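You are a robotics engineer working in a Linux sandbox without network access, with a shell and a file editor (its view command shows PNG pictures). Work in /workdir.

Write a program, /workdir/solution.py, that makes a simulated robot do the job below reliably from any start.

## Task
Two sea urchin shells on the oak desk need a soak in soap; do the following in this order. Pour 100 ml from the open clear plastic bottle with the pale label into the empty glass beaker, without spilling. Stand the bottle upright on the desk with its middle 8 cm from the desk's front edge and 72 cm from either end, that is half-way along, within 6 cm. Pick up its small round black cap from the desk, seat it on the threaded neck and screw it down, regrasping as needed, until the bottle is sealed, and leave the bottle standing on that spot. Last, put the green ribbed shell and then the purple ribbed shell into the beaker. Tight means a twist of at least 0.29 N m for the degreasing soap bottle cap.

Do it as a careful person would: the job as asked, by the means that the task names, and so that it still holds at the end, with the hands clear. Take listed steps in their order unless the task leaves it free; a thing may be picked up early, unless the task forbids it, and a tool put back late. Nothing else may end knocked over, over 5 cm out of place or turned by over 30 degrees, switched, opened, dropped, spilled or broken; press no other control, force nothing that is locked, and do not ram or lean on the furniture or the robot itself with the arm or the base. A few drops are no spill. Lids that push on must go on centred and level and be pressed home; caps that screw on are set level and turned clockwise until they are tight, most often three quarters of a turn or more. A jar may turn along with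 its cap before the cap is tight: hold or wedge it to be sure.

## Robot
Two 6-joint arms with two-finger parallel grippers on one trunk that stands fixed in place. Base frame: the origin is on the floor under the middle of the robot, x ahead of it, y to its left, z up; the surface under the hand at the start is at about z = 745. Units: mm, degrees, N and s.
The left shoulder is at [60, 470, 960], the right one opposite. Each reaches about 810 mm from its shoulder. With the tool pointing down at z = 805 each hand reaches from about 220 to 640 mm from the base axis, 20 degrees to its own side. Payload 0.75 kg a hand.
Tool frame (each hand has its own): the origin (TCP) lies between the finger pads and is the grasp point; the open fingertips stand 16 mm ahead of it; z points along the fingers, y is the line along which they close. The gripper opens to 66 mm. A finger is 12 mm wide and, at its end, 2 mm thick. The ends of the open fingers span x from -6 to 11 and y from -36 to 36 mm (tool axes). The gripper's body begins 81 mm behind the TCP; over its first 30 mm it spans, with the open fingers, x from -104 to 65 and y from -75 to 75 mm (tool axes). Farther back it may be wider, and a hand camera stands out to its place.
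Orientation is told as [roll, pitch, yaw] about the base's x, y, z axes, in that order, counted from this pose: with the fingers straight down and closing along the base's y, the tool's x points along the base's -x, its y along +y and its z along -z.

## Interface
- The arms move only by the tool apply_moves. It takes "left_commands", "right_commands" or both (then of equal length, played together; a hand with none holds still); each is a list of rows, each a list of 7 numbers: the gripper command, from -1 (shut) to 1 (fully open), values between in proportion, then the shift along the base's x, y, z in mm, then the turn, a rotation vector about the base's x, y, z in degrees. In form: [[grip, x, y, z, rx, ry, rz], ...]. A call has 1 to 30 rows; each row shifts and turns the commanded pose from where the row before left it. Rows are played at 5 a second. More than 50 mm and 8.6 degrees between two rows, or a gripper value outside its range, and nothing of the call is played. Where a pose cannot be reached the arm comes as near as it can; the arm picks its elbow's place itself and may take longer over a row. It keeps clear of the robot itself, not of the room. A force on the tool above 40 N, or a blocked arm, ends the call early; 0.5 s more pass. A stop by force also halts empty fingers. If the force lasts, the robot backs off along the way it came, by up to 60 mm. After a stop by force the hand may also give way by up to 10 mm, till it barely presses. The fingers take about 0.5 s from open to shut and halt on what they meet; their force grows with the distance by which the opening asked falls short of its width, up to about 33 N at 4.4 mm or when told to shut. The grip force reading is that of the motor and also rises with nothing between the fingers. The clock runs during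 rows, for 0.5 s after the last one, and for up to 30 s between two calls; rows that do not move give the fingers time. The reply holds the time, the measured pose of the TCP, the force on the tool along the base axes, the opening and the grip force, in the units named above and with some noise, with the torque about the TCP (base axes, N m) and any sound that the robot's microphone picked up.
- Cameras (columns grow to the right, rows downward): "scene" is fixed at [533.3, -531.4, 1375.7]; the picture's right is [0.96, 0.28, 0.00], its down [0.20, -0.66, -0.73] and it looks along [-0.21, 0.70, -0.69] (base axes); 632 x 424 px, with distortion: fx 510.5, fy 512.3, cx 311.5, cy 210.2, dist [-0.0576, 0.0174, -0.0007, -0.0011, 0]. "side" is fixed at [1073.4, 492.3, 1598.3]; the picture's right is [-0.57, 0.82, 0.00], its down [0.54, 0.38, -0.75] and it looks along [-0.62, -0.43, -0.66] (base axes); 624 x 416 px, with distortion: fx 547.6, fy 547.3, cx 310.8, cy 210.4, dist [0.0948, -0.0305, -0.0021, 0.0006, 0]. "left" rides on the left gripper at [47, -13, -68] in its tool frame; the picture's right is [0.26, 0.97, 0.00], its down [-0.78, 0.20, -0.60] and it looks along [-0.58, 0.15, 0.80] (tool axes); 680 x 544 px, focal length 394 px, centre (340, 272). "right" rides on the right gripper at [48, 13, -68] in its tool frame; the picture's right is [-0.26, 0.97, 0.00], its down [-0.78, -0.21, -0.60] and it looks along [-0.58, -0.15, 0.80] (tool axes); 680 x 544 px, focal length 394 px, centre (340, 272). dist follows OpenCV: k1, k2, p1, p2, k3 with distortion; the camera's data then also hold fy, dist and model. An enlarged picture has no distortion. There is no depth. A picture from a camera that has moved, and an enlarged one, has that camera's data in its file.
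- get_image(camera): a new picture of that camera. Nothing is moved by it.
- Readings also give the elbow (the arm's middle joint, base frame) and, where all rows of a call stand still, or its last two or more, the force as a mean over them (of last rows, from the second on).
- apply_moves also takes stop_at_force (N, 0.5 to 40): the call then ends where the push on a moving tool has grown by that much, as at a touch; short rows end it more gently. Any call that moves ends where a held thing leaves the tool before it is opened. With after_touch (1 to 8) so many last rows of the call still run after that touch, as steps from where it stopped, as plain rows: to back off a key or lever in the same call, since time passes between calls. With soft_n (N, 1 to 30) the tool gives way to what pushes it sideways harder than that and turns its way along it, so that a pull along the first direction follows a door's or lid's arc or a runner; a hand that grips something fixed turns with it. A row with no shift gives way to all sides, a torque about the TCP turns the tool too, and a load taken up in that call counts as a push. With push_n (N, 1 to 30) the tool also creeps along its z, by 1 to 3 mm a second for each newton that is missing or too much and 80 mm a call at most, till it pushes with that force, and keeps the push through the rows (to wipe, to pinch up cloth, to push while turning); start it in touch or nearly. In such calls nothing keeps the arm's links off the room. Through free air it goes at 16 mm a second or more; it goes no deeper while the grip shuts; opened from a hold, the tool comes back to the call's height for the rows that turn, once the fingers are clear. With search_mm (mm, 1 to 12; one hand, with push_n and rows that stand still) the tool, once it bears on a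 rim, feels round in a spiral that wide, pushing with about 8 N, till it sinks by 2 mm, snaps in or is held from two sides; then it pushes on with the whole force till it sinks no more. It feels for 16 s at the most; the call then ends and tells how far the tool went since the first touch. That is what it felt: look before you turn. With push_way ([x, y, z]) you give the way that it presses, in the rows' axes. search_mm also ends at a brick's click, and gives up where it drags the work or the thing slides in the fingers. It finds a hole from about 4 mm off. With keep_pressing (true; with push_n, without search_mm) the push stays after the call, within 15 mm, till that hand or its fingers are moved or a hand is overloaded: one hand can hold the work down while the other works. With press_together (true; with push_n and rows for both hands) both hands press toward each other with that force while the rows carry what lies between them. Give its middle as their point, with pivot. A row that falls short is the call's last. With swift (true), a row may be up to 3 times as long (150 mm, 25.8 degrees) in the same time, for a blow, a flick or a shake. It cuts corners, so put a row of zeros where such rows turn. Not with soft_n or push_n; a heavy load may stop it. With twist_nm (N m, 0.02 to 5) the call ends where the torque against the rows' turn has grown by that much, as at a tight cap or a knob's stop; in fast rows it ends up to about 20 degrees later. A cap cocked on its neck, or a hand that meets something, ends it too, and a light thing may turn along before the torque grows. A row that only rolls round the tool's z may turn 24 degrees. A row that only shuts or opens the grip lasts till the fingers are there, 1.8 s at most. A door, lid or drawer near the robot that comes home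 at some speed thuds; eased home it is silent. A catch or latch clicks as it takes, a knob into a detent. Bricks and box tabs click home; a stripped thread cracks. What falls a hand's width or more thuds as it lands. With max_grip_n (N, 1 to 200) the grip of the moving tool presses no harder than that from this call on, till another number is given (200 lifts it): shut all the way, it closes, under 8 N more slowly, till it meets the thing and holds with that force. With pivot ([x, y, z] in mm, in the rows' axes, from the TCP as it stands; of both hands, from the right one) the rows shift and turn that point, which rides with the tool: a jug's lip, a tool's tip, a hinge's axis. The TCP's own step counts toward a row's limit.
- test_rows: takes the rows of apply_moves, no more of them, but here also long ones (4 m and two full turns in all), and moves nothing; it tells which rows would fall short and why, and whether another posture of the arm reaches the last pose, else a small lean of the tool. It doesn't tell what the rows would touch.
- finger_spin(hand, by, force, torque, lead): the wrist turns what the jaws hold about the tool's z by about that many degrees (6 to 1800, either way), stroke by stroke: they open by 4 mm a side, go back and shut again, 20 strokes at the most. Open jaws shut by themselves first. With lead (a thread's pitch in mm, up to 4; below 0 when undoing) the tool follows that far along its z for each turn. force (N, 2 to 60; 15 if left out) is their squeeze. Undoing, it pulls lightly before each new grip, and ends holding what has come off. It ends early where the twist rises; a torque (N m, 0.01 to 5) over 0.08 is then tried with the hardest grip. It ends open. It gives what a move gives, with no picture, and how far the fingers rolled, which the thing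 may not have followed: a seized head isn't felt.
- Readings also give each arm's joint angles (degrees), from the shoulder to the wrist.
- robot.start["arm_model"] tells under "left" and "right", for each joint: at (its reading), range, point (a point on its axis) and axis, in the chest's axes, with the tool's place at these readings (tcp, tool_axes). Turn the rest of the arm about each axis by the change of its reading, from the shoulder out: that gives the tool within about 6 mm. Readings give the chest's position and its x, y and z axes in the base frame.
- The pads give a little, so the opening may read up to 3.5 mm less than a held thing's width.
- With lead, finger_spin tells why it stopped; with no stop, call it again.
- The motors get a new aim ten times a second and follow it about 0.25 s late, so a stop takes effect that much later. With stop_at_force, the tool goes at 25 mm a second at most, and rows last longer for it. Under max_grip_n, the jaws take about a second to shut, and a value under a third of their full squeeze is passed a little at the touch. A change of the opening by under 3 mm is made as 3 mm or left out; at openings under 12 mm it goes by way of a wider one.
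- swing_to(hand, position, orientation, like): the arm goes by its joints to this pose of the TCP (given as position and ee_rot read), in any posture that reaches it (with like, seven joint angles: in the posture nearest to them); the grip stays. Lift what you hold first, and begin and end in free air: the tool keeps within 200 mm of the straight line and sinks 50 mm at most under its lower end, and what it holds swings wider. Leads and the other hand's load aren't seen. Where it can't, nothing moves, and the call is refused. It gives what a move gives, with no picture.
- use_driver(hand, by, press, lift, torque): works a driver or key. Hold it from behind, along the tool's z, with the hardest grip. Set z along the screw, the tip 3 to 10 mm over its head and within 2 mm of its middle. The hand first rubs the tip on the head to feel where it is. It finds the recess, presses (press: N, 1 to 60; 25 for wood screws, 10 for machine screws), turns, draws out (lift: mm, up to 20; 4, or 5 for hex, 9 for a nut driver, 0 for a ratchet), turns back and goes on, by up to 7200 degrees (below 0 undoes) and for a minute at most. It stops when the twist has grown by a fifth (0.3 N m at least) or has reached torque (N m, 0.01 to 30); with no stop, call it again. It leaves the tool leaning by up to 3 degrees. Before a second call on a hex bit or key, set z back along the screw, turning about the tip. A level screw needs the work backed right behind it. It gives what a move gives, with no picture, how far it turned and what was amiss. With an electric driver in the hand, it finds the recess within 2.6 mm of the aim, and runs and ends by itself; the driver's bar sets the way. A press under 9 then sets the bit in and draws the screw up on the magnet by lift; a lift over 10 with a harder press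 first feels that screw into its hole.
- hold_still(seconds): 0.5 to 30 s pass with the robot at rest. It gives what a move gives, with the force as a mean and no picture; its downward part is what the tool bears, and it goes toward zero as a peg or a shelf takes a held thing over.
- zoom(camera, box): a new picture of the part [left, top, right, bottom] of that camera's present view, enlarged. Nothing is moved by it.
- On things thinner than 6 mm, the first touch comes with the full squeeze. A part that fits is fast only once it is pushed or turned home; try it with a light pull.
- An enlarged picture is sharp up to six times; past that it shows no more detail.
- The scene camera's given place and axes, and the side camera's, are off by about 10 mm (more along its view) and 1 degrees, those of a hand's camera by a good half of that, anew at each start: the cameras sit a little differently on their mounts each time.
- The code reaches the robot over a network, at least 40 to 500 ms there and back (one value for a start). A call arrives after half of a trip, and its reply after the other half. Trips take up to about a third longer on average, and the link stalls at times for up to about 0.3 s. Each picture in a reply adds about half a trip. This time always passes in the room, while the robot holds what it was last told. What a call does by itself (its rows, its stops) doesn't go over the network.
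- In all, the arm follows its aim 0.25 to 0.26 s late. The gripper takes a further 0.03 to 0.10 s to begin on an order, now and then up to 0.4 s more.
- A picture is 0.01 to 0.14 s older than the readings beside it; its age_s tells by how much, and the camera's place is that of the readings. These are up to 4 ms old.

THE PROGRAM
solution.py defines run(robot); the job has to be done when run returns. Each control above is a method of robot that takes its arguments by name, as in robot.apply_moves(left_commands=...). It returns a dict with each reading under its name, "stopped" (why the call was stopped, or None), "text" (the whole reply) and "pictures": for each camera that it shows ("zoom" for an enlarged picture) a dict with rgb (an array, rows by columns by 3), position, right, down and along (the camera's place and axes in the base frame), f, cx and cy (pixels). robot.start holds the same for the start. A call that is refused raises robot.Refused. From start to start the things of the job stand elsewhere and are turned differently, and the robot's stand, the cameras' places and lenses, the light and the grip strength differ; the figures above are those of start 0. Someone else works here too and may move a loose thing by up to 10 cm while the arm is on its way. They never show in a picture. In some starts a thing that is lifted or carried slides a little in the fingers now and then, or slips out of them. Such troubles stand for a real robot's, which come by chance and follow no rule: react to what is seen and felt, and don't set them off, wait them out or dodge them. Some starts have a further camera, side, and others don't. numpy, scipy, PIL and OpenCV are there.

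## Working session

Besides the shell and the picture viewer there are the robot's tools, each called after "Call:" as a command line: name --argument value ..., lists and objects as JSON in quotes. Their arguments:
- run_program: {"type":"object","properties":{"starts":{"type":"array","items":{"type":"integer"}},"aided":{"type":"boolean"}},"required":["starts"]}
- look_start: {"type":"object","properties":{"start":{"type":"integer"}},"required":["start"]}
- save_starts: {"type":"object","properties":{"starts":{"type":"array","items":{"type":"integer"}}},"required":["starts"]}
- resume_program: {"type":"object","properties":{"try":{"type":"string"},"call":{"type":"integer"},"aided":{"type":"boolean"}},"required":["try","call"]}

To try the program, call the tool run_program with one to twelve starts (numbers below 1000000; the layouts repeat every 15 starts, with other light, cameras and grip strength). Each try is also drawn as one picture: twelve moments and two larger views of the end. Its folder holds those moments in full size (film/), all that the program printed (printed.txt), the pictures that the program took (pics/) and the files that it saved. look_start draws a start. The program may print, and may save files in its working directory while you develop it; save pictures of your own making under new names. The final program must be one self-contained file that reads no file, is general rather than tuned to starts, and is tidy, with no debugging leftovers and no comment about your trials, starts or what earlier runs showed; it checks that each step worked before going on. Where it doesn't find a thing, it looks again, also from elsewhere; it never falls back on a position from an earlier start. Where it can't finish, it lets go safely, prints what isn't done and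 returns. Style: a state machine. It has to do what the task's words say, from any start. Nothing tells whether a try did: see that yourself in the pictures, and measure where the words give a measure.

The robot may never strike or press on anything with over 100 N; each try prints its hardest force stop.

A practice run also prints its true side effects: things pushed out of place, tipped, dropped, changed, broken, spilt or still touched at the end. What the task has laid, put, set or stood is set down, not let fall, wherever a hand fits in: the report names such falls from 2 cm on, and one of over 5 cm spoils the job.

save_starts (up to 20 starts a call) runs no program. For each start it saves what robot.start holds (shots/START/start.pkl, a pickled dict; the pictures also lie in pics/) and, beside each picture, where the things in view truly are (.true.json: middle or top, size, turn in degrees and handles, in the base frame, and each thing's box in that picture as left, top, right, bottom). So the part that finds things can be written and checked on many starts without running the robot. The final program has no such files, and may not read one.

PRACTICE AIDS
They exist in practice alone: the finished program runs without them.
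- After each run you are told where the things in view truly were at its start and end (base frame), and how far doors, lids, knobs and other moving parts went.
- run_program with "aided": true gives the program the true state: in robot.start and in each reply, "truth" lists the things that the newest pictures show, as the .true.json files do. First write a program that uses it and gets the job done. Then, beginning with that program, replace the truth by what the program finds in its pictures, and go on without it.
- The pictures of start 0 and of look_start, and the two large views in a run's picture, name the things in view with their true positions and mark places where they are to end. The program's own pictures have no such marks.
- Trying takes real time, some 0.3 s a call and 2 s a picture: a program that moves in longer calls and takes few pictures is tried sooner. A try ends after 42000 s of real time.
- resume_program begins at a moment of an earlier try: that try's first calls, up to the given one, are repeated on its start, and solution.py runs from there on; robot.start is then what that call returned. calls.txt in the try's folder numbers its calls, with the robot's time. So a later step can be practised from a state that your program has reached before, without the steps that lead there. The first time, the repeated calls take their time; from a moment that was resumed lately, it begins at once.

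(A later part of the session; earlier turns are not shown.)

```bash
cd /workdir; cat src/p80_pour.py
```

```text
# ---------------------------------------------------------------------------
# Pouring
# ---------------------------------------------------------------------------

BOTTLE_HEIGHT, NECK_RADIUS = 158.0, 13.0
# For each tilt, where the lip goes: how far short of the beaker's axis, how far over its rim.
TILTS = (0.0, 20.0, 40.0, 55.0, 65.0, 75.0, 85.0, 100.0)
LIP_SHORT = (88.0, 66.0, 42.0, 24.0, 14.0, 12.0, 11.0, 9.0)
LIP_OVER = (98.0, 98.0, 89.0, 70.0, 52.0, 33.0, 22.0, 17.0)
POURING_HOLDS = [Hold.planned("bottle", dip, 75.0, (0.0, 0.0, -5.0), -1.0) for dip in (16.0, 23.0)]


def pour_pose(hold, beaker, azimuth, side, tilt):
    """The tool's pose for the bottle tilted to the hand's left (side 1) or right (-1)."""
    tilt = np.asarray(tilt, float)
    frame = axis_turn(2, azimuth)
    axes = frame @ axis_turn(0, -side * tilt) @ hold.upright
    lip = hold.foot + np.array([0.0, side * NECK_RADIUS, BOTTLE_HEIGHT]) @ hold.upright
    short, over = (np.interp(tilt, TILTS, table)[..., None] for table in (LIP_SHORT, LIP_OVER))
    aim = beaker + (SHAPES["beaker"].height + over) * UP - side * short * frame[..., 1]
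    return aim - axes @ lip, axes


@dataclass
class PourWay:
    cost: float
    azimuth: float
    side: float


def pour_ways(world, arm, hold, start):
    """Ways to tilt the bottle, brought from start, over the beaker; the best come first."""
    beaker, ways = world.places["beaker"], []
    azimuths, awkward = azimuths_for(arm, beaker, 50.0)
    for side in (1.0, -1.0):
        places, axes = pour_pose(hold, beaker, azimuths[:, None], side, np.arange(0.0, 105.0, 8.0))
        joints = arm.kin.inverse(places, axes, hold.bend)
        in_sight = 3.0 * side * arm.side        # the bottle had best be beyond the watcher
        cost = awkward + in_sight + 0.02 * level_distance(places[:, 0], start) + np.maximum(
            way_cost(world, arm, joints, 5.0, opening=58.0, load=NO_LOAD, ignore=("bottle",)),
            way_cost(world, arm, joints, 8.0, opening=58.0, load=hold.load,
                     ignore=("bottle", "beaker")))
        ways += [PourWay(*way, side) for way in zip(cost, azimuths) if np.isfinite(way[0])]
    return sorted(ways, key=lambda way: way.cost)


class Gauge:
    """Reads the beaker's content from where its walls look unlike those of the empty one.
    The liquid spans from the near edge of its bottom to the far edge of its surface."""

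    RADIUS, ML_PER_MM = 32.85, 3.39
    MENISCUS = 0.5                  # the visible span falls short of the depth by this
    HEIGHTS = np.arange(-36.0, 80.0, 0.25)

    def __init__(self, empty, foot):
        self.foot = foot
        self.empty = self.walls(empty)

    def walls(self, view):
        """Log colours on the near and on the far wall, by height and spoke."""
        spokes = heading(bearing(self.foot - view.origin) + np.linspace(-45.0, 45.0, 31))
        rungs = self.foot + self.HEIGHTS[:, None, None] * UP
        logs = np.log(cv2.GaussianBlur(view.rgb.astype(np.float32), (0, 0), 1.2) + 8.0)
        return np.array([sampled(logs, view.project(rungs + way * self.RADIUS * spokes))
                         for way in (-1.0, 1.0)])

    def between(self, low, high):
        return (self.HEIGHTS > low) & (self.HEIGHTS < high)

    @property
    def backdrop(self):
        """How bright it is behind the place where the surface's far edge will be."""
        return np.exp(np.nanmedian(self.empty[1, self.between(22.0, 40.0), :, 0], axis=1)).min()

    def read(self, view):
        """The content in ml; a puddle that does not yet cover the bottom gives up to 20."""
        walls = self.walls(view)
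        change = np.nan_to_num(self.empty - walls)
        change -= np.median(change[:, self.between(55.0, 80.0)], axis=(0, 1, 2))
        near, far = np.abs(change).max(axis=-1)
        if np.median(near[self.between(5.0, 9.0)], axis=1).mean() < 0.35:
            self.empty[1, self.between(8.0, 80.0)] = walls[1, self.between(8.0, 80.0)]
            return 20.0 * np.mean(np.median(far[self.between(-12.0, 3.0)], axis=1) > 0.3)
        bottom = self.border(near[::-1], self.HEIGHTS[::-1], self.between(-6.0, 9.0)[::-1])
        top = self.border(far, self.HEIGHTS, self.between(0.0, 65.0))
        return self.ML_PER_MM * (top - bottom + self.MENISCUS)

    @staticmethod
    def border(change, heights, allowed):
        """The height at which the change ends sharply; shadows end softly."""
        wet = np.minimum(change, 0.6)
        step = ndimage.correlate1d(wet, np.r_[np.ones(7), 0.0, -np.ones(7)] / 7.0, axis=0)
        extent = np.cumsum((np.median(wet, axis=1) - 0.3) * allowed) / 60.0
        return heights[np.where(allowed, np.median(step, axis=1) + extent, -np.inf).argmax()]


class Pouring:
    """One pour, watched by the other hand's camera.

    The soap clings in the neck until the bottle is tipped some degrees past the tilt at
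    which it stops running. So the bottle is tipped slowly until the first gush comes;
    for the rest it is tipped briefly too far and left at the tilt that gives the amount."""

    FIRST_TILT, LAST_TILT = 70.0, 104.0
    ML_PER_DEGREE = 10.5
    CLING = 7.5                     # degrees from where it stops to where it starts anew
    CLOSE_ENOUGH = 5.0

    def __init__(self, crew, arm, way):
        self.crew, self.arm, self.way = crew, arm, way
        self.watcher = crew.other(arm)
        self.beaker = crew.world.places["beaker"]
        self.tilt = self.stops_at = self.content = 0.0
        self.overview = self.gauge = None
        self.reads = []

    def pose(self, tilt):
        return pour_pose(self.arm.hold, self.beaker, self.way.azimuth, self.way.side, tilt)

    def joints(self, tilts):
        return self.arm.kin.inverse(*self.pose(tilts), self.arm.hold.bend)

    def crowd(self):
        """Balls over all that the pouring arm sweeps through."""
        return self.crew.world.balls(self.arm, self.joints(np.arange(0.0, 105.0, 13.0)))

    def vantages(self):
        """The watcher's postures, the best first: near, low, and with oak behind the beaker."""
        world, target = self.crew.world, self.beaker + 30.0 * UP
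        joints, eyes = world.vantages(self.watcher, target, (230, 280, 340, 400, 470),
                                      (15, 20, 26, 33), ("beaker",), self.crowd(), 34.0)
        sights = unit(target - eyes)
        cost = (np.abs(np.degrees(np.arcsin(-sights[:, 2])) - 20.0)
                + 0.06 * np.linalg.norm(target - eyes, axis=1)
                + 25.0 * (sights @ world.desk.inward).clip(0.0)
                + 0.04 * joint_distance(joints, self.watcher.joints))
        return joints[np.argsort(cost)], sights[np.argsort(cost)]

    def watchable(self):
        """Whether the watcher can check the beaker's place from above, then watch it fill."""
        above, _ = self.crew.world.vantages(self.watcher, self.beaker + SHAPES["beaker"].height * UP,
                                            *CLOSE_SIGHTS, ("beaker",), self.crowd())
        return len(above) > 10 and len(self.vantages()[0]) > 10

    def picture(self):
        corners = np.vstack([circle(42.0, 12) + self.beaker + z * UP for z in (-5.0, 90.0)])
        return self.crew.zoom(self.overview, corners)

    def post_watcher(self):
        """Takes the watcher to where it has a good sight of the beaker's lower half."""
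        joints, sights = self.vantages()
        tried = []
        for posture, sight in zip(joints, sights):
            if len(tried) < 3 and all(sight @ other < 0.96 for other in tried):
                tried.append(sight)
                self.crew.go(self.watcher, posture, within=3.0)
                self.overview = self.crew.look(self.watcher)
                view = self.picture(); self.crew.keep("gref", view)
                self.gauge = Gauge(view, self.beaker)
                log("backdrop", self.gauge.backdrop)
                if self.gauge.backdrop > 45.0:
                    return
        if self.gauge is None:
            raise Setback("there is no place from which to watch the beaker")

    def swing(self, tilt):
        count = int(abs(tilt - self.tilt) / 4.0) + 2
        path = self.joints(np.linspace(self.tilt, tilt, count)[1:])
        self.crew.follow(self.arm, path, speed=20.0, rest=3)
        self.tilt = tilt

    def tip(self, *tilts):
        """Plays one row for each tilt."""
        self.crew.send(self.arm, self.arm.orders_along(self.joints(np.array(tilts))))
        self.tilt = tilts[-1]

    def await_calm(self):
        """Reads the beaker's content once nothing more is running into it."""
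        for _ in range(12):
            view = self.picture()
            before, self.content = self.content, self.gauge.read(view)
            if self.content > 0: self.crew.keep("g%d" % self.crew.robot.count, view); self.reads.append(round(self.content))
            if abs(self.content - before) < 2.0:
                return
            self.crew.pause(1.0)

    def check_bottle(self):
        """Has the watcher check that the bottle still sits in the fingers as it was gripped."""
        arm = self.arm
        foot = arm.hold.point(arm.pose)
        seen, view = self.crew.measure("bottle", foot, self.watcher, SLANT_SIGHTS,
                                    self.crew.world.balls(arm, arm.joints, load=NO_LOAD))
        log("watcher sees bottle", None if seen is None else seen - foot); self.crew.keep("collar", view)
        if seen is None or level_distance(seen, foot) > 10.0:
            raise BadHold("the bottle has slid in the fingers")

    def aim(self):
        """Brings the bottle's mouth over the beaker, checks that the beaker is still there,
        and posts the watcher."""
        crew = self.crew
        crew.carry(self.arm, *self.pose(0.0))
        crew.ring("carried", self.arm)
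        self.check_bottle()
        self.width = self.arm.width
        seen, _ = crew.measure("beaker", self.beaker, self.watcher, crowd=self.crowd())
        log("watcher sees", None if seen is None else seen - self.beaker)
        if seen is None or level_distance(seen, self.beaker) > 10.0:
            raise Missing("beaker")
        self.swing(self.FIRST_TILT)
        crew.settle(self.arm, self.joints(self.tilt), 1.0)
        crew.ring("tilted", self.arm)
        rim = circle(60.0, 8) + seen + SHAPES["beaker"].height * UP
        crew.confirm("beaker", [crew.zoom(crew.look(self.watcher), rim)], foot=seen)
        self.post_watcher()

    def fill(self):
        """Pours until the beaker holds the amount; what it holds is then in content."""
        while self.content < 24.0 and self.tilt < self.LAST_TILT:
            self.tip(self.tilt + 1.0, self.tilt + 1.0)
            self.await_calm()
            self.stops_at = self.tilt
        log("first gush", self.tilt, self.reads); self.reads = []
        if self.content < POUR_ML - 35.0:
            rest = self.stops_at + (POUR_ML - 12.0 - self.content) / self.ML_PER_DEGREE
            self.gush(max(self.stops_at + self.CLING, rest), 3, rest)
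        cling = self.CLING - 0.7
        while self.content < POUR_ML - self.CLOSE_ENOUGH and self.stops_at < self.LAST_TILT and cling < 14.0:
            gain = self.gush(self.stops_at + cling, 1, self.stops_at - 2.0)
            cling += 0.7 * (gain < 2.5)

    def gush(self, peak, rows, rest):
        """Tips the bottle to peak for so many rows, then back to rest; gives the gain in ml."""
        before = self.content
        self.tip((self.tilt + peak) / 2.0, *[peak] * rows, (peak + rest) / 2.0, rest, rest)
        self.await_calm()
        log("tip", "%.1f %.1f %.1f" % (self.stops_at, peak - self.stops_at, rest), rows, self.reads); self.reads = []
        self.stops_at += (self.content - before) / self.ML_PER_DEGREE
        return self.content - before
```

```bash
cd /workdir; cat src/p30_calib.py src/p40_rig.py src/p50_sight.py
```

```text
# ---------------------------------------------------------------------------
# Self-calibration
# ---------------------------------------------------------------------------

# How far off things may be: six joint zeros, then the camera's shift and turn.
ERROR_SPREAD = np.array([0.5, 0.4, 0.5, 2.0, 2.0, 5.0, 7.0, 7.0, 8.0, 0.6, 0.6, 0.6])


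def features(view):
    grey = cv2.createCLAHE(2.0, (6, 6)).apply(cv2.cvtColor(view.rgb, cv2.COLOR_RGB2GRAY))
    sift = cv2.SIFT_create(2500, contrastThreshold=0.015, enable_precise_upscale=True)
    points, looks = sift.detectAndCompute(grey, None)
    if len(points) < 2:
        return np.zeros((2, 2)), np.zeros((2, 128), np.float32)
    return np.array([p.pt for p in points]), np.sqrt(looks / looks.sum(axis=1, keepdims=True))


def matched_rays(one, other, found_one, found_other, most=40):
    """Camera rays of the spots that two views share, or None if there are too few."""
    likeness = found_one[1] @ found_other[1].T
    index = np.arange(len(likeness))
    best = likeness.argmax(axis=1)
    mutual = likeness.argmax(axis=0)[best] == index
    first = likeness[index, best]
    likeness[index, best] = -1.0
    good = mutual & (1.0 - first < 0.64 * (1.0 - likeness.max(axis=1)))
    pixels_a, pixels_b = found_one[0][good], found_other[0][best[good]]
    rays_a, rays_b = one.local_rays(pixels_a), other.local_rays(pixels_b)
    skew = np.cross(rays_a @ one.axes.T, rays_b @ other.axes.T) @ unit(other.origin - one.origin)
    on_fingers = np.linalg.norm(pixels_a - pixels_b, axis=1) < 4.0
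    keep = (np.abs(skew) < 0.2) & ~on_fingers
    rays_a, rays_b, pixels_a = rays_a[keep], rays_b[keep], pixels_a[keep]
    if len(rays_a) < 12:
        return None
    _, fits = cv2.findEssentialMat(rays_a[:, :2] / rays_a[:, 2:], rays_b[:, :2] / rays_b[:, 2:],
                                   np.eye(3), cv2.USAC_MAGSAC, 0.999, 1.5 / one.focal[0])
    if fits is None or fits.sum() < 12:
        return None
    # Spread the chosen matches over the picture: one from each cell first.
    fits = np.flatnonzero(fits)
    cells = (pixels_a[fits] // 50) @ [1, 100]
    rank = np.array([np.sum(cells[:k] == cells[k]) for k in range(len(cells))])
    chosen = fits[np.argsort(rank, kind="stable")[:most]]
    return rays_a[chosen], rays_b[chosen]


class Calibration:
    """Finds both arms' errors from the spots that pictures of the hand cameras share:
    with the right errors, the two rays to each spot meet."""

    def __init__(self, arms):
        self.arms = arms
        self.views, self.found, self.pairs = [], [], []
        self.covariance = np.diag(np.tile(ERROR_SPREAD, 2) ** 2)

    def add(self, view):
        found = features(view)
        for k, other in enumerate(self.views):
            if np.linalg.norm(other.origin - view.origin) > 20.0:
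                rays = matched_rays(other, view, self.found[k], found)
                if rays:
                    self.pairs.append((np.full(len(rays[0]), k),
                                       np.full(len(rays[0]), len(self.views)), *rays))
        self.views.append(view)
        self.found.append(found)

    def solve(self):
        if not self.pairs:
            return
        first, second, rays_a, rays_b = map(np.concatenate, zip(*self.pairs))
        motor = np.array([v.motor for v in self.views])
        read_origin = np.array([v.read_origin for v in self.views])
        read_axes = np.array([v.read_axes for v in self.views])
        spread = np.tile(ERROR_SPREAD, 2)

        def misses(scaled):
            origin, axes = read_origin.copy(), read_axes.copy()
            for arm, errors in zip(self.arms, (scaled * spread).reshape(2, -1)):
                own = np.array([v.arm is arm for v in self.views])
                origin[own], axes[own] = arm.true_camera(motor[own], origin[own], axes[own], errors)
            a = np.einsum("nij,nj->ni", axes[first], rays_a)
            b = np.einsum("nij,nj->ni", axes[second], rays_b)
            base = unit(origin[second] - origin[first])
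            off_a, off_b = np.cross(base, a), np.cross(base, b)
            slope = np.sqrt(np.sum(off_a ** 2 + off_b ** 2, axis=1))
            return np.degrees(np.sum(off_a * b, axis=1) / np.maximum(slope, 0.1))

        scaled = np.zeros(len(spread))
        for reach in np.r_[np.geomspace(4.0, 0.1, 12), [0.1] * 4]:
            miss = misses(scaled)
            slopes = np.column_stack([(misses(scaled + step) - miss) / 1e-3
                                      for step in 1e-3 * np.eye(len(spread))])
            weight = 1.0 / (4.0 * (reach ** 2 + miss ** 2))
            normal = slopes.T @ (slopes * weight[:, None]) + np.eye(len(spread))
            scaled -= np.linalg.solve(normal, slopes.T @ (weight * miss) + scaled)
        self.covariance = np.linalg.inv(normal) * np.outer(spread, spread)
        self.agreement = np.mean(np.abs(miss) < 0.25)
        for arm, errors in zip(self.arms, (scaled * spread).reshape(2, -1)):
            arm.zero, arm.mount = errors[:6], errors[6:]
        for view in self.views:
            view.place()

    def doubt(self, arm):
        """How well (mm) the fingertips' place is known as seen from the arm's camera."""
        first = 12 * self.arms.index(arm)
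        return np.sqrt(np.diag(self.covariance)[first + 6:first + 9].max())


# ---------------------------------------------------------------------------
# Moving and looking
# ---------------------------------------------------------------------------

LEAST_BEND = 9.0            # of the wrist, for rows to steer it


class Rig:
    """The robot's controls in terms of true joint angles and true camera poses."""

    def __init__(self, robot):
        self.robot = robot
        self.arms = [Arm(name, robot.start) for name in ("left", "right")]
        self.reply = robot.start

    def other(self, arm):
        return self.arms[1 - self.arms.index(arm)]

    def call(self, control, **arguments):
        try:
            self.reply = getattr(self.robot, control)(**arguments)
        except self.robot.Refused as refusal:
            raise Setback(f"{control} was refused: {refusal}") from None
        for arm in self.arms:
            arm.read(self.reply)
        return self.reply

    def send(self, arm, orders, rest=0, **options):
        """Plays orders, then rest rows at the last one. Only options may stop them."""
        orders = np.vstack([arm.playable(orders), np.tile(orders[-1], (rest, 1))])
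        for first in range(0, len(orders), 30):
            part = orders[first:first + 30]
            self.call("apply_moves", **{arm.name + "_commands": arm.rows(part)}, **options)
            arm.order = part[-1]
            stopped = self.reply["stopped"]
            if stopped:
                arm.resync()
                if "left the tool" in stopped and arm.hold:
                    raise Missing(arm.hold.name, "has slipped out of the fingers")
                if "search_mm" not in options:
                    raise Setback(f"the {arm.name} arm was stopped: {stopped}")
                return
            if arm.astray:
                log("ASTRAY", arm.order, arm.motor, self.reply["text"][-300:])
                self.swing(arm, arm.orders_along([arm.joints])[0])
                raise Setback(f"the {arm.name} arm did not follow its orders")

    def swing(self, arm, order):
        """Takes the arm by its joints to this order, which must be near."""
        place, axes = arm.kin.forward(order)
        orientation = Rotation.from_matrix(axes @ TOOL_DOWN.T).as_euler("xyz", degrees=True)
        self.call("swing_to", hand=arm.name, position=place.tolist(),
                  orientation=orientation.tolist(), like=arm.kin.to_reading(order))
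        arm.order = order
        if self.reply["stopped"]:
            arm.resync()
            raise Setback(f"the {arm.name} arm was stopped: {self.reply['stopped']}")

    def follow(self, arm, path, speed=30.0, rest=1):
        """Moves through the joint angles of path, at up to speed mm a row. Rows cannot
        steer a wrist that is nearly straight, so there the arm goes by short swings."""
        path = np.vstack([arm.joints, path])
        fine = np.vstack([np.linspace(a, b, 8, endpoint=False) for a, b in zip(path, path[1:])]
                         + [path[-1:]])
        places, axes = arm.kin.forward(fine)
        travel = np.linalg.norm(np.diff(places, axis=0), axis=1)
        turn = np.maximum(np.abs(np.diff(fine, axis=0)).max(axis=1), to_turned(axes))
        along = np.r_[0.0, np.cumsum(np.maximum(travel, 4.5 * turn) + 1e-6)]
        count = int(np.ceil(along[-1] / speed + 1.0))
        pace = np.minimum(np.minimum(np.arange(count) + 1, count - np.arange(count)), 2)
        stations = np.cumsum(pace) / pace.sum() * along[-1]
        orders = arm.orders_along(np.column_stack([np.interp(stations, along, column)
                                                   for column in fine.T]))
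        straight = np.abs(np.r_[arm.order[4], orders[:, 4]]) < LEAST_BEND - 2.0
        straight = straight[:-1] | straight[1:]
        for part in np.split(np.arange(count), np.flatnonzero(np.diff(straight)) + 1):
            if straight[part[0]]:
                for piece in np.array_split(part, len(part) // 4 + 1):
                    self.swing(arm, orders[piece[-1]])
            else:
                self.send(arm, orders[part], rest if part[-1] == count - 1 else 0)

    def settle(self, arm, joints, within=0.8):
        """Corrects the arm, in free air, until its tool is within so many mm of the aim."""
        place, axes = arm.kin.forward(joints)
        for _ in range(6):
            arm.learn()
            now_place, now_axes = arm.pose
            if (np.linalg.norm(now_place - place) < within
                    and np.linalg.norm(to_rotvec(now_axes @ axes.T)) < 0.6 * within):
                return
            self.send(arm, arm.orders_along([joints]), rest=3)

    def pause(self, seconds):
        self.call("hold_still", seconds=seconds)

    def set_grip(self, arm, opening, force=200.0):
        """Opens the fingers to so many mm; 0 shuts them on what they meet."""
        arm.grip = float(np.clip(opening / 33.0 - 1.0, -1.0, 1.0))
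        self.send(arm, arm.order[None], rest=6 if opening == 0 else 3, max_grip_n=force)

    def look(self, arm):
        return View(self.robot.get_image(camera=arm.name)["pictures"][arm.name], arm)

    def zoom(self, view, points):
        """An enlarged picture of these points, from the hand camera that took view."""
        pixels = view.project(points)
        size = view.rgb.shape[1::-1]
        half = np.maximum(np.ptp(pixels, axis=0) / 2.0 + 4.0, np.array(size) / 12.0)
        middle = (pixels.min(axis=0) + pixels.max(axis=0)) / 2.0
        box = np.clip([middle - half, middle + half], 0, size)
        if np.any(box[1] - box[0] < 30.0):
            return view
        reply = self.robot.zoom(camera=view.arm.name, box=box.astype(int).ravel().tolist())
        return View(reply["pictures"]["zoom"], view.arm)



# ---------------------------------------------------------------------------
# Finding things
# ---------------------------------------------------------------------------

# Cross-sections of a finger of the open gripper: z, x from and to, y from and to.
FINGER = [(16, -2, 8, 33, 35), (0, -9, 11, 33, 42), (-30, -21, 17, 36, 54),
          (-50, -28, 26, 38, 60), (-66, -21, 19, 38, 60)]


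def unhidden(view):
    """Mask of the pixels that the hand's own fingers do not hide."""
    mask = np.ones(view.rgb.shape[:2], np.uint8)
    place, axes = view.arm.kin.forward(view.motor + view.arm.zero)
    corners = np.array([(x, y + view.width / 2.0 - 33.0, z + 1.0) for z, x0, x1, y0, y1 in FINGER
                        for x in (x0 - 1, x1 + 1) for y in (y0 - 1, y1 + 1)])
    for side in (1, -1):
        local = (place + (corners * [1, side, 1]) @ axes.T - view.origin) @ view.axes
        pixels = local[:, :2] / np.maximum(local[:, 2:], 5.0) * view.focal + view.centre
        cv2.fillConvexPoly(mask, cv2.convexHull(pixels.astype(np.int32)), 0)
    return mask > 0


def tones(view):
    """Log brightness, log red/green and log blue/green; NaN behind the fingers."""
    if view.tones is None:
        logs = np.log(cv2.GaussianBlur(view.rgb.astype(np.float32), (0, 0), 0.7) + 8.0)
        red, green, blue = np.moveaxis(logs, -1, 0)
        view.tones = np.dstack([0.4 * red + 0.45 * green + 0.15 * blue, red - green, blue - green])
        view.tones[~unhidden(view)] = np.nan
    return view.tones


def sampled(image, pixels):
    """The image at these pixels (an array of rows of them); NaN outside it."""
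    return cv2.remap(image, pixels.astype(np.float32), None, cv2.INTER_LINEAR,
                     borderValue=(np.nan,) * 4)


def circle(radius, count, axis=UP):
    first = unit(np.cross(axis, heading(30.0) if abs(axis[2]) > 0.7 else UP))
    spokes = heading(np.arange(count) * 360.0 / count)
    return radius * spokes @ np.array([first, np.cross(axis, first), axis])


def darkness(tone):
    return -tone[..., 0]


def blackness(tone):
    return 0.7 * (tone[..., 2] - tone[..., 1] - tone[..., 0])


def greenness(tone):
    return -2.0 * (0.55 * tone[..., 1] + 0.45 * tone[..., 2])


def purpleness(tone):
    return np.minimum(-greenness(tone), 2.0 * tone[..., 1:].min(axis=-1) + 0.2).clip(-0.1)


class Ring:
    """A thin dark ring, by which a clear thing is found."""

    all_round = 0.3                 # the extra weight of its faintest quarter
    spans = (4.0, 1.2, 0.4)         # how far each round of the fit searches

    def __init__(self, height, radius, gap, fits):
        self.height, self.radius = height, radius
        self.least_fit, self.sure_fit = fits    # under sure_fit, one picture is not enough
        self.radii = (radius - gap, radius, radius + gap)
        self.shade = darkness

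    @staticmethod
    def contrast(inner, on, outer):
        return np.tanh((on - np.maximum(inner, outer)).clip(-0.03) / 0.3)

    def probes(self, view, centre, axis, span):
        return [circle(radius, 48, axis) for radius in self.radii]


class Lump:
    """A solid round thing that stands out by its shade. Its profile lists radius and
    height above the middle."""

    all_round = 2.0
    spans = (10.0, 3.5, 1.2, 0.4)

    def __init__(self, height, profile, shade, fits):
        self.height, self.profile, self.shade = height, profile, shade
        self.least_fit, self.sure_fit = fits
        self.radius = max(radius for radius, _ in profile)
        self.radii = (0.0, 0.65 * self.radius, self.radius + 10.0)

    @staticmethod
    def contrast(inner, on, outer):
        return np.tanh((np.minimum(inner, on) - outer).clip(-0.1) / 0.6)

    def probes(self, view, centre, axis, span):
        """Points just inside and just outside the outline that this view has of it."""
        surface = np.vstack([circle(r, 90, axis) + z * axis for r, z in self.profile])
        outward = circle(1.0, 48, unit(centre - view.origin))
        outline = surface[(unit(centre + surface - view.origin) @ outward.T).argmax(axis=0)]
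        gap = max(0.4 * span, np.linalg.norm(centre - view.origin) / view.focal[0])
        return [outline - 2.0 * gap * outward, outline - gap * outward, outline + gap * outward]


def scan(shape, views, low, high, z, step=1.25):
    """The few places, in a level rectangle at height z, where the views show the shape
    best, each with its score."""
    pad = int(shape.radii[-1] / step) + 2
    xs, ys = (np.arange(a - pad * step, b + pad * step, step) for a, b in zip(low, high))
    places = np.dstack([*np.meshgrid(xs, ys, indexing="ij"), np.full((len(xs), len(ys)), z)])
    shifts = [np.round(circle(radius / step, 16)[:, :2]).astype(int) + pad for radius in shape.radii]
    rows, cols = len(xs) - 2 * pad, len(ys) - 2 * pad
    total, seen = np.zeros((2, 16, rows, cols), np.float32)
    for view in views:
        laid = sampled(shape.shade(tones(view)), view.project(places))
        laid[level_distance(places, view.origin) > 1.7 * (view.origin[2] - z)] = np.nan
        for k, spoke in enumerate(zip(*shifts)):
            score = shape.contrast(*(laid[i:i + rows, j:j + cols] for i, j in spoke))
            known = ~np.isnan(score)
            np.add(total[k], score, out=total[k], where=known)
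            seen[k] += known
    spokes = np.sort(total / (seen + 1.0), axis=0)
    score = spokes.mean(axis=0) + shape.all_round * spokes[:4].mean(axis=0)
    peaks = (score == ndimage.maximum_filter(score, 25)) & (score > 0.65 * score.max())
    found = zip(places[pad:-pad, pad:-pad][peaks], score[peaks])
    return sorted(found, key=lambda peak: -peak[1])[:3]


def refine(shape, views, centre, axis=UP, free=LEVEL):
    """Shifts the shape along the free directions until it fits the views best. Gives its
    place, how well it fits (up to 1), and how many whole outlines of it were in sight."""
    steps = np.column_stack(grid(*[np.linspace(-1.0, 1.0, 9)] * len(free))) @ free
    for span in shape.spans:
        trials = centre + span * steps
        scores = np.hstack([shape.contrast(*(
            shape.shade(sampled(tones(view), view.project(trials[:, None] + probe)))
            for probe in shape.probes(view, centre, axis, span))) for view in views])
        seen = np.sum(~np.isnan(scores), axis=1)
        fit = np.nansum(scores, axis=1) / (seen + 4.0)
        centre = trials[fit.argmax()]
    return centre, fit.max(), seen[fit.argmax()] / 48.0


def shell_profile(radius, height):
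    lift = np.radians(np.arange(-60.0, 91.0, 15.0))
    return list(zip(radius * np.cos(lift), height / 2.0 * np.sin(lift)))


CAP_PROFILE = [(17.0, -8.0), (17.0, 8.0)]
CAPPED_BOTTLE = Lump(153.0, CAP_PROFILE, blackness, (0.2, 0.3))
SHAPES = {"purple shell": Lump(12.0, shell_profile(21.0, 25.0), purpleness, (0.2, 0.25)),
          "green shell": Lump(11.5, shell_profile(20.0, 24.0), greenness, (0.12, 0.16)),
          "cap": Lump(8.0, CAP_PROFILE, blackness, (0.27, 0.35)),
          "bottle": Ring(142.0, 15.3, 2.6, (0.2, 0.4)),
          "beaker": Ring(94.3, 34.8, 2.8, (0.12, 0.32))}


def warmth_at(view, places):
    """How much like oak these places look; NaN where the robot's plate hides them."""
    warmth = cv2.GaussianBlur(tones(view)[..., 1] - tones(view)[..., 2], (0, 0), 1.0)
    laid = sampled(warmth, view.project(places))
    drop = view.origin[2] - places[..., 2]
    over = view.origin + (places - view.origin) * ((view.origin[2] - PLATE[1, 2]) / drop)[..., None]
    hidden = ((np.minimum(over[..., 0], places[..., 0]) < PLATE[1, 0] + 15.0)
              & (np.abs(over[..., 1]) < PLATE[1, 1] + 15.0))
    laid[hidden | (level_distance(places, view.origin) > 3.0 * drop)] = np.nan
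    return laid


def seen_mean(values):
    """Mean over the views that show a value; near 0 where few do."""
    return np.nansum(values, axis=0) / (np.sum(~np.isnan(values), axis=0) + 0.5)


def front_edge(views, things, z):
    """The strongest straight border of oak in front of the things: a point on it, and
    the direction into the desk."""
    xs, ys = np.arange(0.0, 1100.0, 5.0), np.arange(-800.0, 900.0, 5.0)
    places = np.dstack([*np.meshgrid(xs, ys, indexing="ij"), np.full((len(xs), len(ys)), z)])
    slopes = seen_mean([np.tanh(np.array(np.gradient(warmth_at(v, places))) / 0.08) for v in views])
    steep = np.hypot(*slopes) > 0.1
    lines = []
    for inward in heading(np.arange(-75.0, 75.0, 0.5)):
        nearest = things[np.argmin(things @ inward)]
        bins = np.round((nearest - places[steep]) @ inward / 5.0).astype(int)
        votes = np.bincount(bins.clip(0, 70), slopes[:, steep].T @ inward[:2], 71)
        best = 1 + votes[1:-1].argmax()
        lines.append((votes[best], nearest - (5.0 * best - 4.0) * inward, inward))
    _, point, inward = max(lines, key=lambda line: line[0])
    return np.r_[point[:2], z], inward


def edge_middle(views, point, inward):
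    """The middle of the desk's front edge, and whether an end of it was clearly seen.
    The given point of the edge has oak on both sides of it."""
    along = np.arange(-1600.0, 1600.0, 5.0)
    stations = point + along[:, None] * np.cross(UP, inward)
    places = stations + np.array([10.0, 18.0, 26.0])[:, None, None] * inward
    warmth = np.array([warmth_at(view, places).mean(axis=0) for view in views])
    for arm in {view.arm for view in views}:
        own = np.array([view.arm is arm for view in views])
        warmth[own] -= np.nanmedian(warmth[own][:, np.abs(along) < 400.0])
    oak = seen_mean(np.clip(2.0 + warmth / 0.14, -1.0, 1.0))
    rise = np.tanh((np.roll(warmth, -2, axis=1) - np.roll(warmth, 2, axis=1)) / 0.25)
    half = int(DESK_LENGTH / 10.0)
    ends = np.array([np.roll(seen_mean(rise), half), -np.roll(seen_mean(rise), -half)])
    fit = np.convolve(oak, np.ones(2 * half + 1), "same") + 30.0 * ends.sum(axis=0)
    best = fit.argmax()
    rival = fit[np.abs(along - along[best]) > 30.0].max()
    log("edge", ends[:, best], fit[best] - rival)
    return stations[best], ends[:, best].max() > 0.55 and fit[best] > rival + 10.0
```

```bash
cd /workdir; cat src/p60_world.py src/p70_crew.py
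```

```text
# ---------------------------------------------------------------------------
# Keeping clear
# ---------------------------------------------------------------------------

# Balls (x, y, z, radius) that cover one open finger and the rest of the hand, tool axes.
FINGER_BALLS = np.array([(3, 35, 12, 5), (1, 38, 0, 9), (7, 42, -17, 10), (-7, 42, -17, 10),
                         (10, 46, -35, 11), (-13, 46, -35, 11), (14, 49, -54, 13),
                         (-17, 49, -54, 13), (8, 49, -70, 14), (-9, 49, -70, 14)], float)
HAND_BALLS = np.array([(-2, y, -93, 26) for y in (-54, -27, 0, 27, 54)]
                      + [(-5, 0, -125, 35), (-7, 0, -160, 35), (0, 0, -200, 42),
                         (-85, 0, -113, 31), (-50, 0, -120, 20)], float)
# Upright cylinders (radius, height) that cover each thing.
SOLIDS = {"bottle": [(30, 115), (24, 132), (17, 162)], "beaker": [(39, 95)], "cap": [(17, 16)],
          "green shell": [(21, 24)], "purple shell": [(22, 25)]}
PLATE = np.array([(-230, -595, 785), (190, 595, 835)], float)   # the arms stand on it
# How high office things are, by depth behind the front edge: papers, then keyboards.
CLUTTER = (250.0, 290.0), (4.0, 18.0)
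WORK_DEPTH = 490.0          # tall ones stand farther back than this
LEAST_ELBOW = 37.0          # with a straighter arm, friction reads as a large force
UNREACHABLE = -1000.0


@dataclass
class Desk:
    spot: np.ndarray        # where the bottle is to stand
    inward: np.ndarray

    def depth(self, points):
        """How far these points lie behind the front edge."""
        return (points - self.spot) @ self.inward + SPOT_DEPTH

    def point(self, along, depth):
        """The points so far to the left of the desk's middle and behind its front edge."""
        return (self.spot + np.multiply.outer(along, np.cross(UP, self.inward))
                + np.multiply.outer(depth - SPOT_DEPTH, self.inward))


class World:
    """Where things stand, and which poses and paths keep clear of them."""

    def __init__(self, arms):
        self.arms = arms
        self.top = DESK_HEIGHT
        self.desk = None
        self.places = {}    # the middle of the foot of each thing that stands on the desk
        self.random = np.random.default_rng(0)

    def leeway(self, name, feet):
        """The gap between the thing, if it stood at each of feet, and the nearest other."""
        gaps = [level_distance(feet, foot) - SOLIDS[name][0][0] - SOLIDS[other][0][0]
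                for other, foot in self.places.items() if other != name]
        return np.min([np.full(feet.shape[:-1], np.inf), *gaps], axis=0)

    def plausible(self, name, place):
        """Whether the thing can be there: on the desk, and not inside another thing."""
        return ((self.desk is None or 0.0 < self.desk.depth(place) < WORK_DEPTH - 100.0)
                and self.leeway(name, place) > -15.0)

    def fits(self, name, foot):
        """Whether the thing stands at foot already, or has room to be stood there."""
        return np.array_equal(self.places.get(name), foot) or self.leeway(name, foot) > 12.0

    def free_spots(self, name):
        """Bare places near the desk's front for a thing; those nearest to both arms first."""
        feet = self.desk.point(*grid(np.arange(-340.0, 121.0, 30.0), np.arange(70.0, 201.0, 30.0)))
        feet[:, 2] = self.top
        leeway = self.leeway(name, feet)
        reach = np.max([level_distance(feet, arm.kin.shoulder) for arm in self.arms], axis=0)
        order = np.argsort(reach + 2.0 * (80.0 - leeway).clip(0.0))
        return feet[order[leeway[order] > 30.0]]

    def imagined(self, name, foot):
        """The world as it would be with the thing standing at foot."""
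        world = copy.copy(self)
        world.places = {**self.places, name: foot}
        return world

    @staticmethod
    def balls(arm, joints, opening=None, load=None):
        """Centres and radii of balls over the arm, and how many of them, at the head of
        the list, belong to its fingers and their load."""
        finger = FINGER_BALLS + [0, (arm.width if opening is None else opening) / 2 - 33, 0, 0]
        load = arm.load if load is None else load
        camera = np.r_[arm.camera + [4.0, 0.0, -9.0], 18.0]
        local = np.vstack([finger, finger * [1, -1, 1, 1], load, HAND_BALLS, camera])
        place, axes, elbow, wrist = (part[..., None, :] for part in arm.kin.chain(joints))
        share = np.linspace(0.0, 0.85, 6)[:, None]
        centres = np.concatenate([place + local[:, :3] @ flipped(axes[..., 0, :]),
                                  elbow + share * (wrist - elbow),
                                  elbow + 0.6 * share * (arm.kin.shoulder - elbow)], axis=-2)
        return centres, np.r_[local[:, 3], [38.0] * 6, [45.0] * 6], 2 * len(finger) + len(load)

    def gaps(self, centres, radii, ignore=(), crowd=None):
        """How far each ball is from the nearest thing, or ball of the crowd."""
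        gap = np.linalg.norm(centres - centres.clip(*PLATE), axis=-1)
        for name, foot in self.places.items():
            if name not in ignore:
                apart = level_distance(centres, foot)
                for radius, height in SOLIDS[name]:
                    out, up = apart - radius, centres[..., 2] - foot[2] - height
                    gap = np.minimum(gap, np.hypot(out.clip(0), up.clip(0)))
        if crowd is not None:
            points = np.nan_to_num(centres).reshape(-1, 3)
            sizes = np.broadcast_to(crowd[1], crowd[0].shape[:-1]).ravel()
            apart = [(cdist(batch, crowd[0].reshape(-1, 3)) - sizes).min(axis=1)
                     for batch in np.array_split(points, len(points) // 2000 + 1)]
            gap = np.minimum(gap, np.concatenate(apart).reshape(gap.shape))
        return gap - radii

    def crowd(self, arm):
        """The balls of the other arm as it stands."""
        other = self.arms[1 - self.arms.index(arm)]
        return self.balls(other, other.joints)

    def room(self, arm, joints, opening=None, load=None, ignore=(), low=False, crowd=None):
        """The least clearance of the arm in each of these postures. With low, the fingers
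        and their load may come down to the desk."""
        lowest, highest = arm.kin.limits.T + arm.zero
        fits = np.all((joints > lowest + 3.0) & (joints < highest - 3.0), axis=-1)
        fits &= (joints[..., 2] > LEAST_ELBOW) & (np.abs(joints[..., 0]) < 110.0)
        if load is None and arm.hold and arm.hold.name == "bottle":
            fits &= (arm.kin.forward(joints)[1] @ arm.hold.axis)[..., 2] > 0.8     # upright enough
        centres, radii, tips = self.balls(arm, joints[fits], opening, load)
        depth = self.desk.depth(centres) + radii if self.desk else CLUTTER[0][1]
        floor = centres[..., 2] - radii - self.top - np.interp(depth, *CLUTTER)
        if low:
            floor[..., :tips] = np.inf
        gap = np.minimum(self.gaps(centres, radii, ignore, crowd),
                         np.minimum(2.0 * floor, WORK_DEPTH - depth))   # heights are known best
        room = np.full(fits.shape, UNREACHABLE)
        room[fits] = gap.min(axis=-1)
        return room

    def route(self, arm, goal):
        """Postures that lead the arm to goal through free air, or None."""
        crowd = self.crowd(arm)
        ends = np.array([arm.joints, goal])
        room = self.room(arm, ends, crowd=crowd)
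        if room[1] < 0.0:
            return None
        places, axes = arm.kin.forward(ends[:, None])
        lifted = arm.kin.inverse(places + np.outer([30.0, 80.0, 150.0, 240.0], UP), axes,
                                 np.sign(ends[:, 4:5]))
        raised = ends[:, None] - np.outer([5.0, 12.0, 24.0], [0, 1, 0, 0, 0, 0])
        near = np.vstack([*raised, *lifted, arm.home])
        near = near[~np.isnan(near).any(axis=1)]
        for margin, count in ((25.0, 80), (25.0, 160), (14.0, 160), (7.0, 160)):
            margin = min(margin, room.min() - 3.0)
            one, other = self.random.choice(near, (2, count))
            strewn = (one + self.random.random((count, 1)) * (other - one)
                      + self.random.normal(0.0, 1.0, (count, 6)) * [20, 15, 20, 15, 25, 15])
            nodes = np.vstack([near, strewn])
            nodes = np.vstack([ends, nodes[self.room(arm, nodes, crowd=crowd) > margin]])
            path = shortest_chain(nodes, lambda line: self.room(arm, line, crowd=crowd).min() > margin)
            if path is not None:
                return path
        return None

    def vantages(self, arm, target, distances, elevations, ignore=(), crowd=None, breadth=15.0):
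        """Free postures from which the arm's camera has a clear sight of target, and the
        camera's place in each. Elevation is the angle by which the sight slopes down."""
        crowd = self.crowd(arm) if crowd is None else crowd
        azimuth, elevation, distance, spin, bend = grid(
            np.arange(-180, 180, 15), elevations, distances, np.arange(-150, 151, 30), (1, -1))
        sight = tool_axes(azimuth, elevation, spin)
        aside = np.cross(unit(BEST_SIGHT - arm.camera), UP)
        axes = sight @ from_rotvec(unit(aside) * np.degrees(np.arcsin(np.linalg.norm(aside))))
        eyes = target - distance[:, None] * sight[..., 2]
        joints = arm.kin.inverse(eyes - axes @ arm.camera, axes, bend)
        keep = ((joints[:, 2] > LEAST_ELBOW + 8.0) & (np.abs(joints[:, 3]) < 100.0)
                & (np.abs(joints[:, 4]) > 12.0) & (eyes[:, 0] > PLATE[1, 0]))
        joints, eyes = joints[keep], eyes[keep]
        keep = self.room(arm, joints, crowd=crowd) > 30.0
        joints, eyes = joints[keep], eyes[keep]
        short = np.linspace(35.0, np.linalg.norm(target - eyes, axis=1), 14).T     # of the target
        line = target + short[..., None] * unit(eyes - target)[:, None]
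        radii = breadth * (1.0 - short / short[:, -1:])
        keep = self.gaps(line, radii, ignore, crowd).min(axis=-1) > 0.0
        return joints[keep], eyes[keep]


def joint_distance(a, b):
    return np.linalg.norm((a - b) * [1.0, 1.0, 0.8, 0.5, 0.5, 0.3], axis=-1)


def shortest_chain(nodes, is_free):
    """The postures that lead from the first node to the second along free lines, or None."""
    lengths = joint_distance(nodes[:, None], nodes) + 5.0
    for _ in range(300):
        total, before = dijkstra(lengths, indices=1, return_predecessors=True)
        if np.isinf(total[0]):
            break
        chain = [0]
        while chain[-1] != 1:
            chain.append(before[chain[-1]])
        for a, b in zip(chain, chain[1:]):
            if not is_free(np.linspace(nodes[a], nodes[b], int(lengths[a, b] / 1.5) + 2)[1:]):
                lengths[a, b] = lengths[b, a] = np.inf
                break
        else:
            return nodes[chain[1:]]
    return None


# ---------------------------------------------------------------------------
# Moving among the things, and keeping track of them
# ---------------------------------------------------------------------------

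# The left hand's survey poses (x, y, z, azimuth, dip); the right hand's are their mirror.
SURVEY = [(330, 300, 1090, -30, 105), (330, 120, 1080, 20, 100), (450, 180, 1000, 100, 95),
          (350, 420, 1100, 45, 80), (300, 200, 1000, 0, 60), (330, 30, 980, -30, 80),
          (380, 260, 990, -85, 55), (400, 100, 1040, -90, 95), (470, 170, 1000, -170, 90),
          (420, 250, 980, -20, 100)]
CLOSE_SIGHTS = (170.0, 220.0, 280.0, 350.0, 430.0), (42.0, 55.0, 70.0, 85.0)    # mm, degrees
SLANT_SIGHTS = (220.0, 280.0, 350.0, 430.0, 520.0), (26.0, 35.0, 45.0, 52.0)
FAR_SIGHTS = (330.0, 390.0, 450.0), (55.0, 70.0, 85.0)
WORK_AREA = np.array([(215.0, -460.0), (760.0, 500.0)])


def around(place, reach):
    return place[:2] - reach, place[:2] + reach


class Crew(Rig):
    """Both arms with their knowledge of the desk."""

    def __init__(self, robot):
        super().__init__(robot)
        self.world = World(self.arms)
        self.calibration = Calibration(self.arms)
        self.shapes = dict(SHAPES)

    def go(self, arm, joints, within=None):
        """Takes the arm to this posture through free air."""
        path = self.world.route(arm, joints)
        if path is None:
            raise Setback(f"the {arm.name} arm has no free way")
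        self.follow(arm, path, rest=3)
        if within:
            self.settle(arm, joints, within)

    def park(self, arm):
        if joint_distance(arm.joints, arm.home) > 5.0:
            self.go(arm, arm.home)

    def glide(self, arm, place, axes=None, speed=12.0, rest=2):
        """Moves the tool straight to a pose, with no regard to what it may touch."""
        poses = [arm.pose, (place, arm.pose[1] if axes is None else axes)]
        path = arm.kin.straight(poses, np.sign(arm.joints[4]))
        if np.isnan(path).any():
            raise Setback(f"the {arm.name} arm cannot reach that far")
        self.follow(arm, path, speed, rest)

    def look_at(self, arm, target, distances, elevations, ignore=(), unlike=(), crowd=None):
        """A picture of target from a near vantage, away from those of the views in unlike."""
        joints, eyes = self.world.vantages(arm, target, distances, elevations, ignore, crowd)
        cost = (joint_distance(joints, arm.joints) + 0.5 * np.linalg.norm(eyes - target, axis=1)
                + 400.0 * (0.8 - unit(eyes - target)[:, 2]).clip(0.0))
        for view in unlike:
            cost += 300.0 * (unit(eyes - target) @ unit(view.origin - target) - 0.6).clip(0.0)
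        for choice in joints[np.argsort(cost)[:4]]:
            path = self.world.route(arm, choice)
            if path is not None:
                self.follow(arm, path, rest=4)
                arm.learn()
                return self.look(arm)
        return None

    def nearest_first(self, place):
        return sorted(self.arms, key=lambda arm: level_distance(arm.kin.shoulder, place))

    def calibrate(self):
        for arm in self.arms:
            self.park(arm)
        for arm in self.arms:
            for x, y, z, azimuth, dip in SURVEY:
                joints = arm.kin.inverse(np.array([x, arm.side * y, z], float),
                                         tool_axes(arm.side * azimuth, dip))
                self.follow(arm, [joints], speed=35.0, rest=4)
                arm.learn()
                self.calibration.add(self.look(arm))
            self.follow(arm, [arm.home], speed=35.0)
        self.calibration.solve()

    def spot(self, name, views, foot_z, area=WORK_AREA, free=LEVEL):
        """Where the views show the thing standing at this height, or None."""
        shape, best, found = self.shapes[name], 0.0, None
        for rough, score in scan(shape, views, *area, foot_z + shape.height):
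            centre, fit, seen = refine(shape, views, rough, free=free)
            log("spot", name, len(views), centre, "%.2f %.2f %.1f" % (score, fit, seen))
            if (fit > (shape.least_fit if seen > 1.5 else shape.sure_fit) and seen > 0.7
                    and score * fit > best and self.world.plausible(name, centre)):
                best, found = score * fit, centre - shape.height * UP
        return found

    def find_things(self):
        """Looks for all things in the survey's pictures, and notes the desk's height."""
        world = self.world
        for name in SHAPES:
            foot = self.spot(name, self.calibration.views, world.top, free=np.eye(3))
            if foot is not None:
                world.places[name] = foot
                world.top = np.median([foot[2] for foot in world.places.values()])
        if not world.places:
            raise Setback("none of the things was found")

    def search(self, name, busy=()):
        """Looks for the thing from higher up: round its last place, then all over the desk."""
        world, views = self.world, []
        last = world.places.get(name)
        tour = [] if last is None else [(last, around(last, 160.0))] * 3
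        tour += [(world.desk.point(along, depth), WORK_AREA) for depth in (200.0, 110.0, 280.0)
                 for along in (40.0, -120.0, 200.0, -280.0)]
        for target, area in tour:
            for arm in self.nearest_first(target):
                view = None if arm in busy else self.look_at(arm, target, *FAR_SIGHTS, (name,),
                                                             views[-2:])
                if view:
                    views.append(view)
                    self.park(arm)
                    for some in (views[-1:], views[-3:]):
                        foot = self.spot(name, some, world.top, area)
                        if foot is not None:
                            world.places[name] = foot
                            return True
                    break
        return False

    def measure(self, name, foot, arm, sights=CLOSE_SIGHTS, crowd=None):
        """Where this arm's camera sees the thing that should be at foot (None if it does
        not), and the last picture that it took."""
        shape, views, found = self.shapes[name], [], None
        centre = foot + shape.height * UP
        while found is None and len(views) < 3:
            view = self.look_at(arm, centre, *sights, (name,), views, crowd)
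            if view is None:
                raise Setback(f"the {arm.name} hand gets no sight of the {name}")
            if np.linalg.norm(view.origin - centre) > 250.0:
                close = self.zoom(view, centre + circle(shape.radius + 30.0, 8))
                found = self.spot(name, [close], foot[2], around(foot, 15.0))
                if found is not None:
                    return found, close
            views.append(view)
            found = self.spot(name, [view], foot[2], around(foot, 130.0))
            if found is None and len(views) > 1:
                found = self.spot(name, views, foot[2], around(foot, 130.0))
        return found, views[-1]

    def locate(self, name, arm):
        """Notes the thing's place as this arm's camera sees it, and gives the picture."""
        noted = self.world.places[name]
        foot, view = self.measure(name, noted, arm)
        if foot is None:
            raise Missing(name)
        self.world.places[name] = foot
        if level_distance(foot, noted) > 20.0:
            raise Setback(f"the {name} has been moved")
        return view

    def find_desk(self):
        """Finds the front edge, then looks along it until an end of it is clear."""
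        things = np.array(list(self.world.places.values()))
        views = list(self.calibration.views)
        point, inward = front_edge(views, things, self.world.top)
        self.world.desk = Desk(point + SPOT_DEPTH * inward, inward)
        along = np.cross(UP, inward)
        point = point + along * ((things.mean(axis=0) - point) @ along)
        for out in (750.0, -750.0, 880.0, -880.0, 620.0, -620.0):
            target = point + out * along
            arm = self.nearest_first(target)[0]
            view = self.look_at(arm, target, (430, 520, 610, 700), (42, 50, 60, 75))
            if view:
                views.append(view)
                self.park(arm)
                middle, sure = edge_middle(views, point, inward)
                log("desk", out, middle + SPOT_DEPTH * inward, sure)
                if sure:
                    self.world.desk.spot = middle + SPOT_DEPTH * inward
                    return
        raise Setback("the ends of the desk were not found")
```

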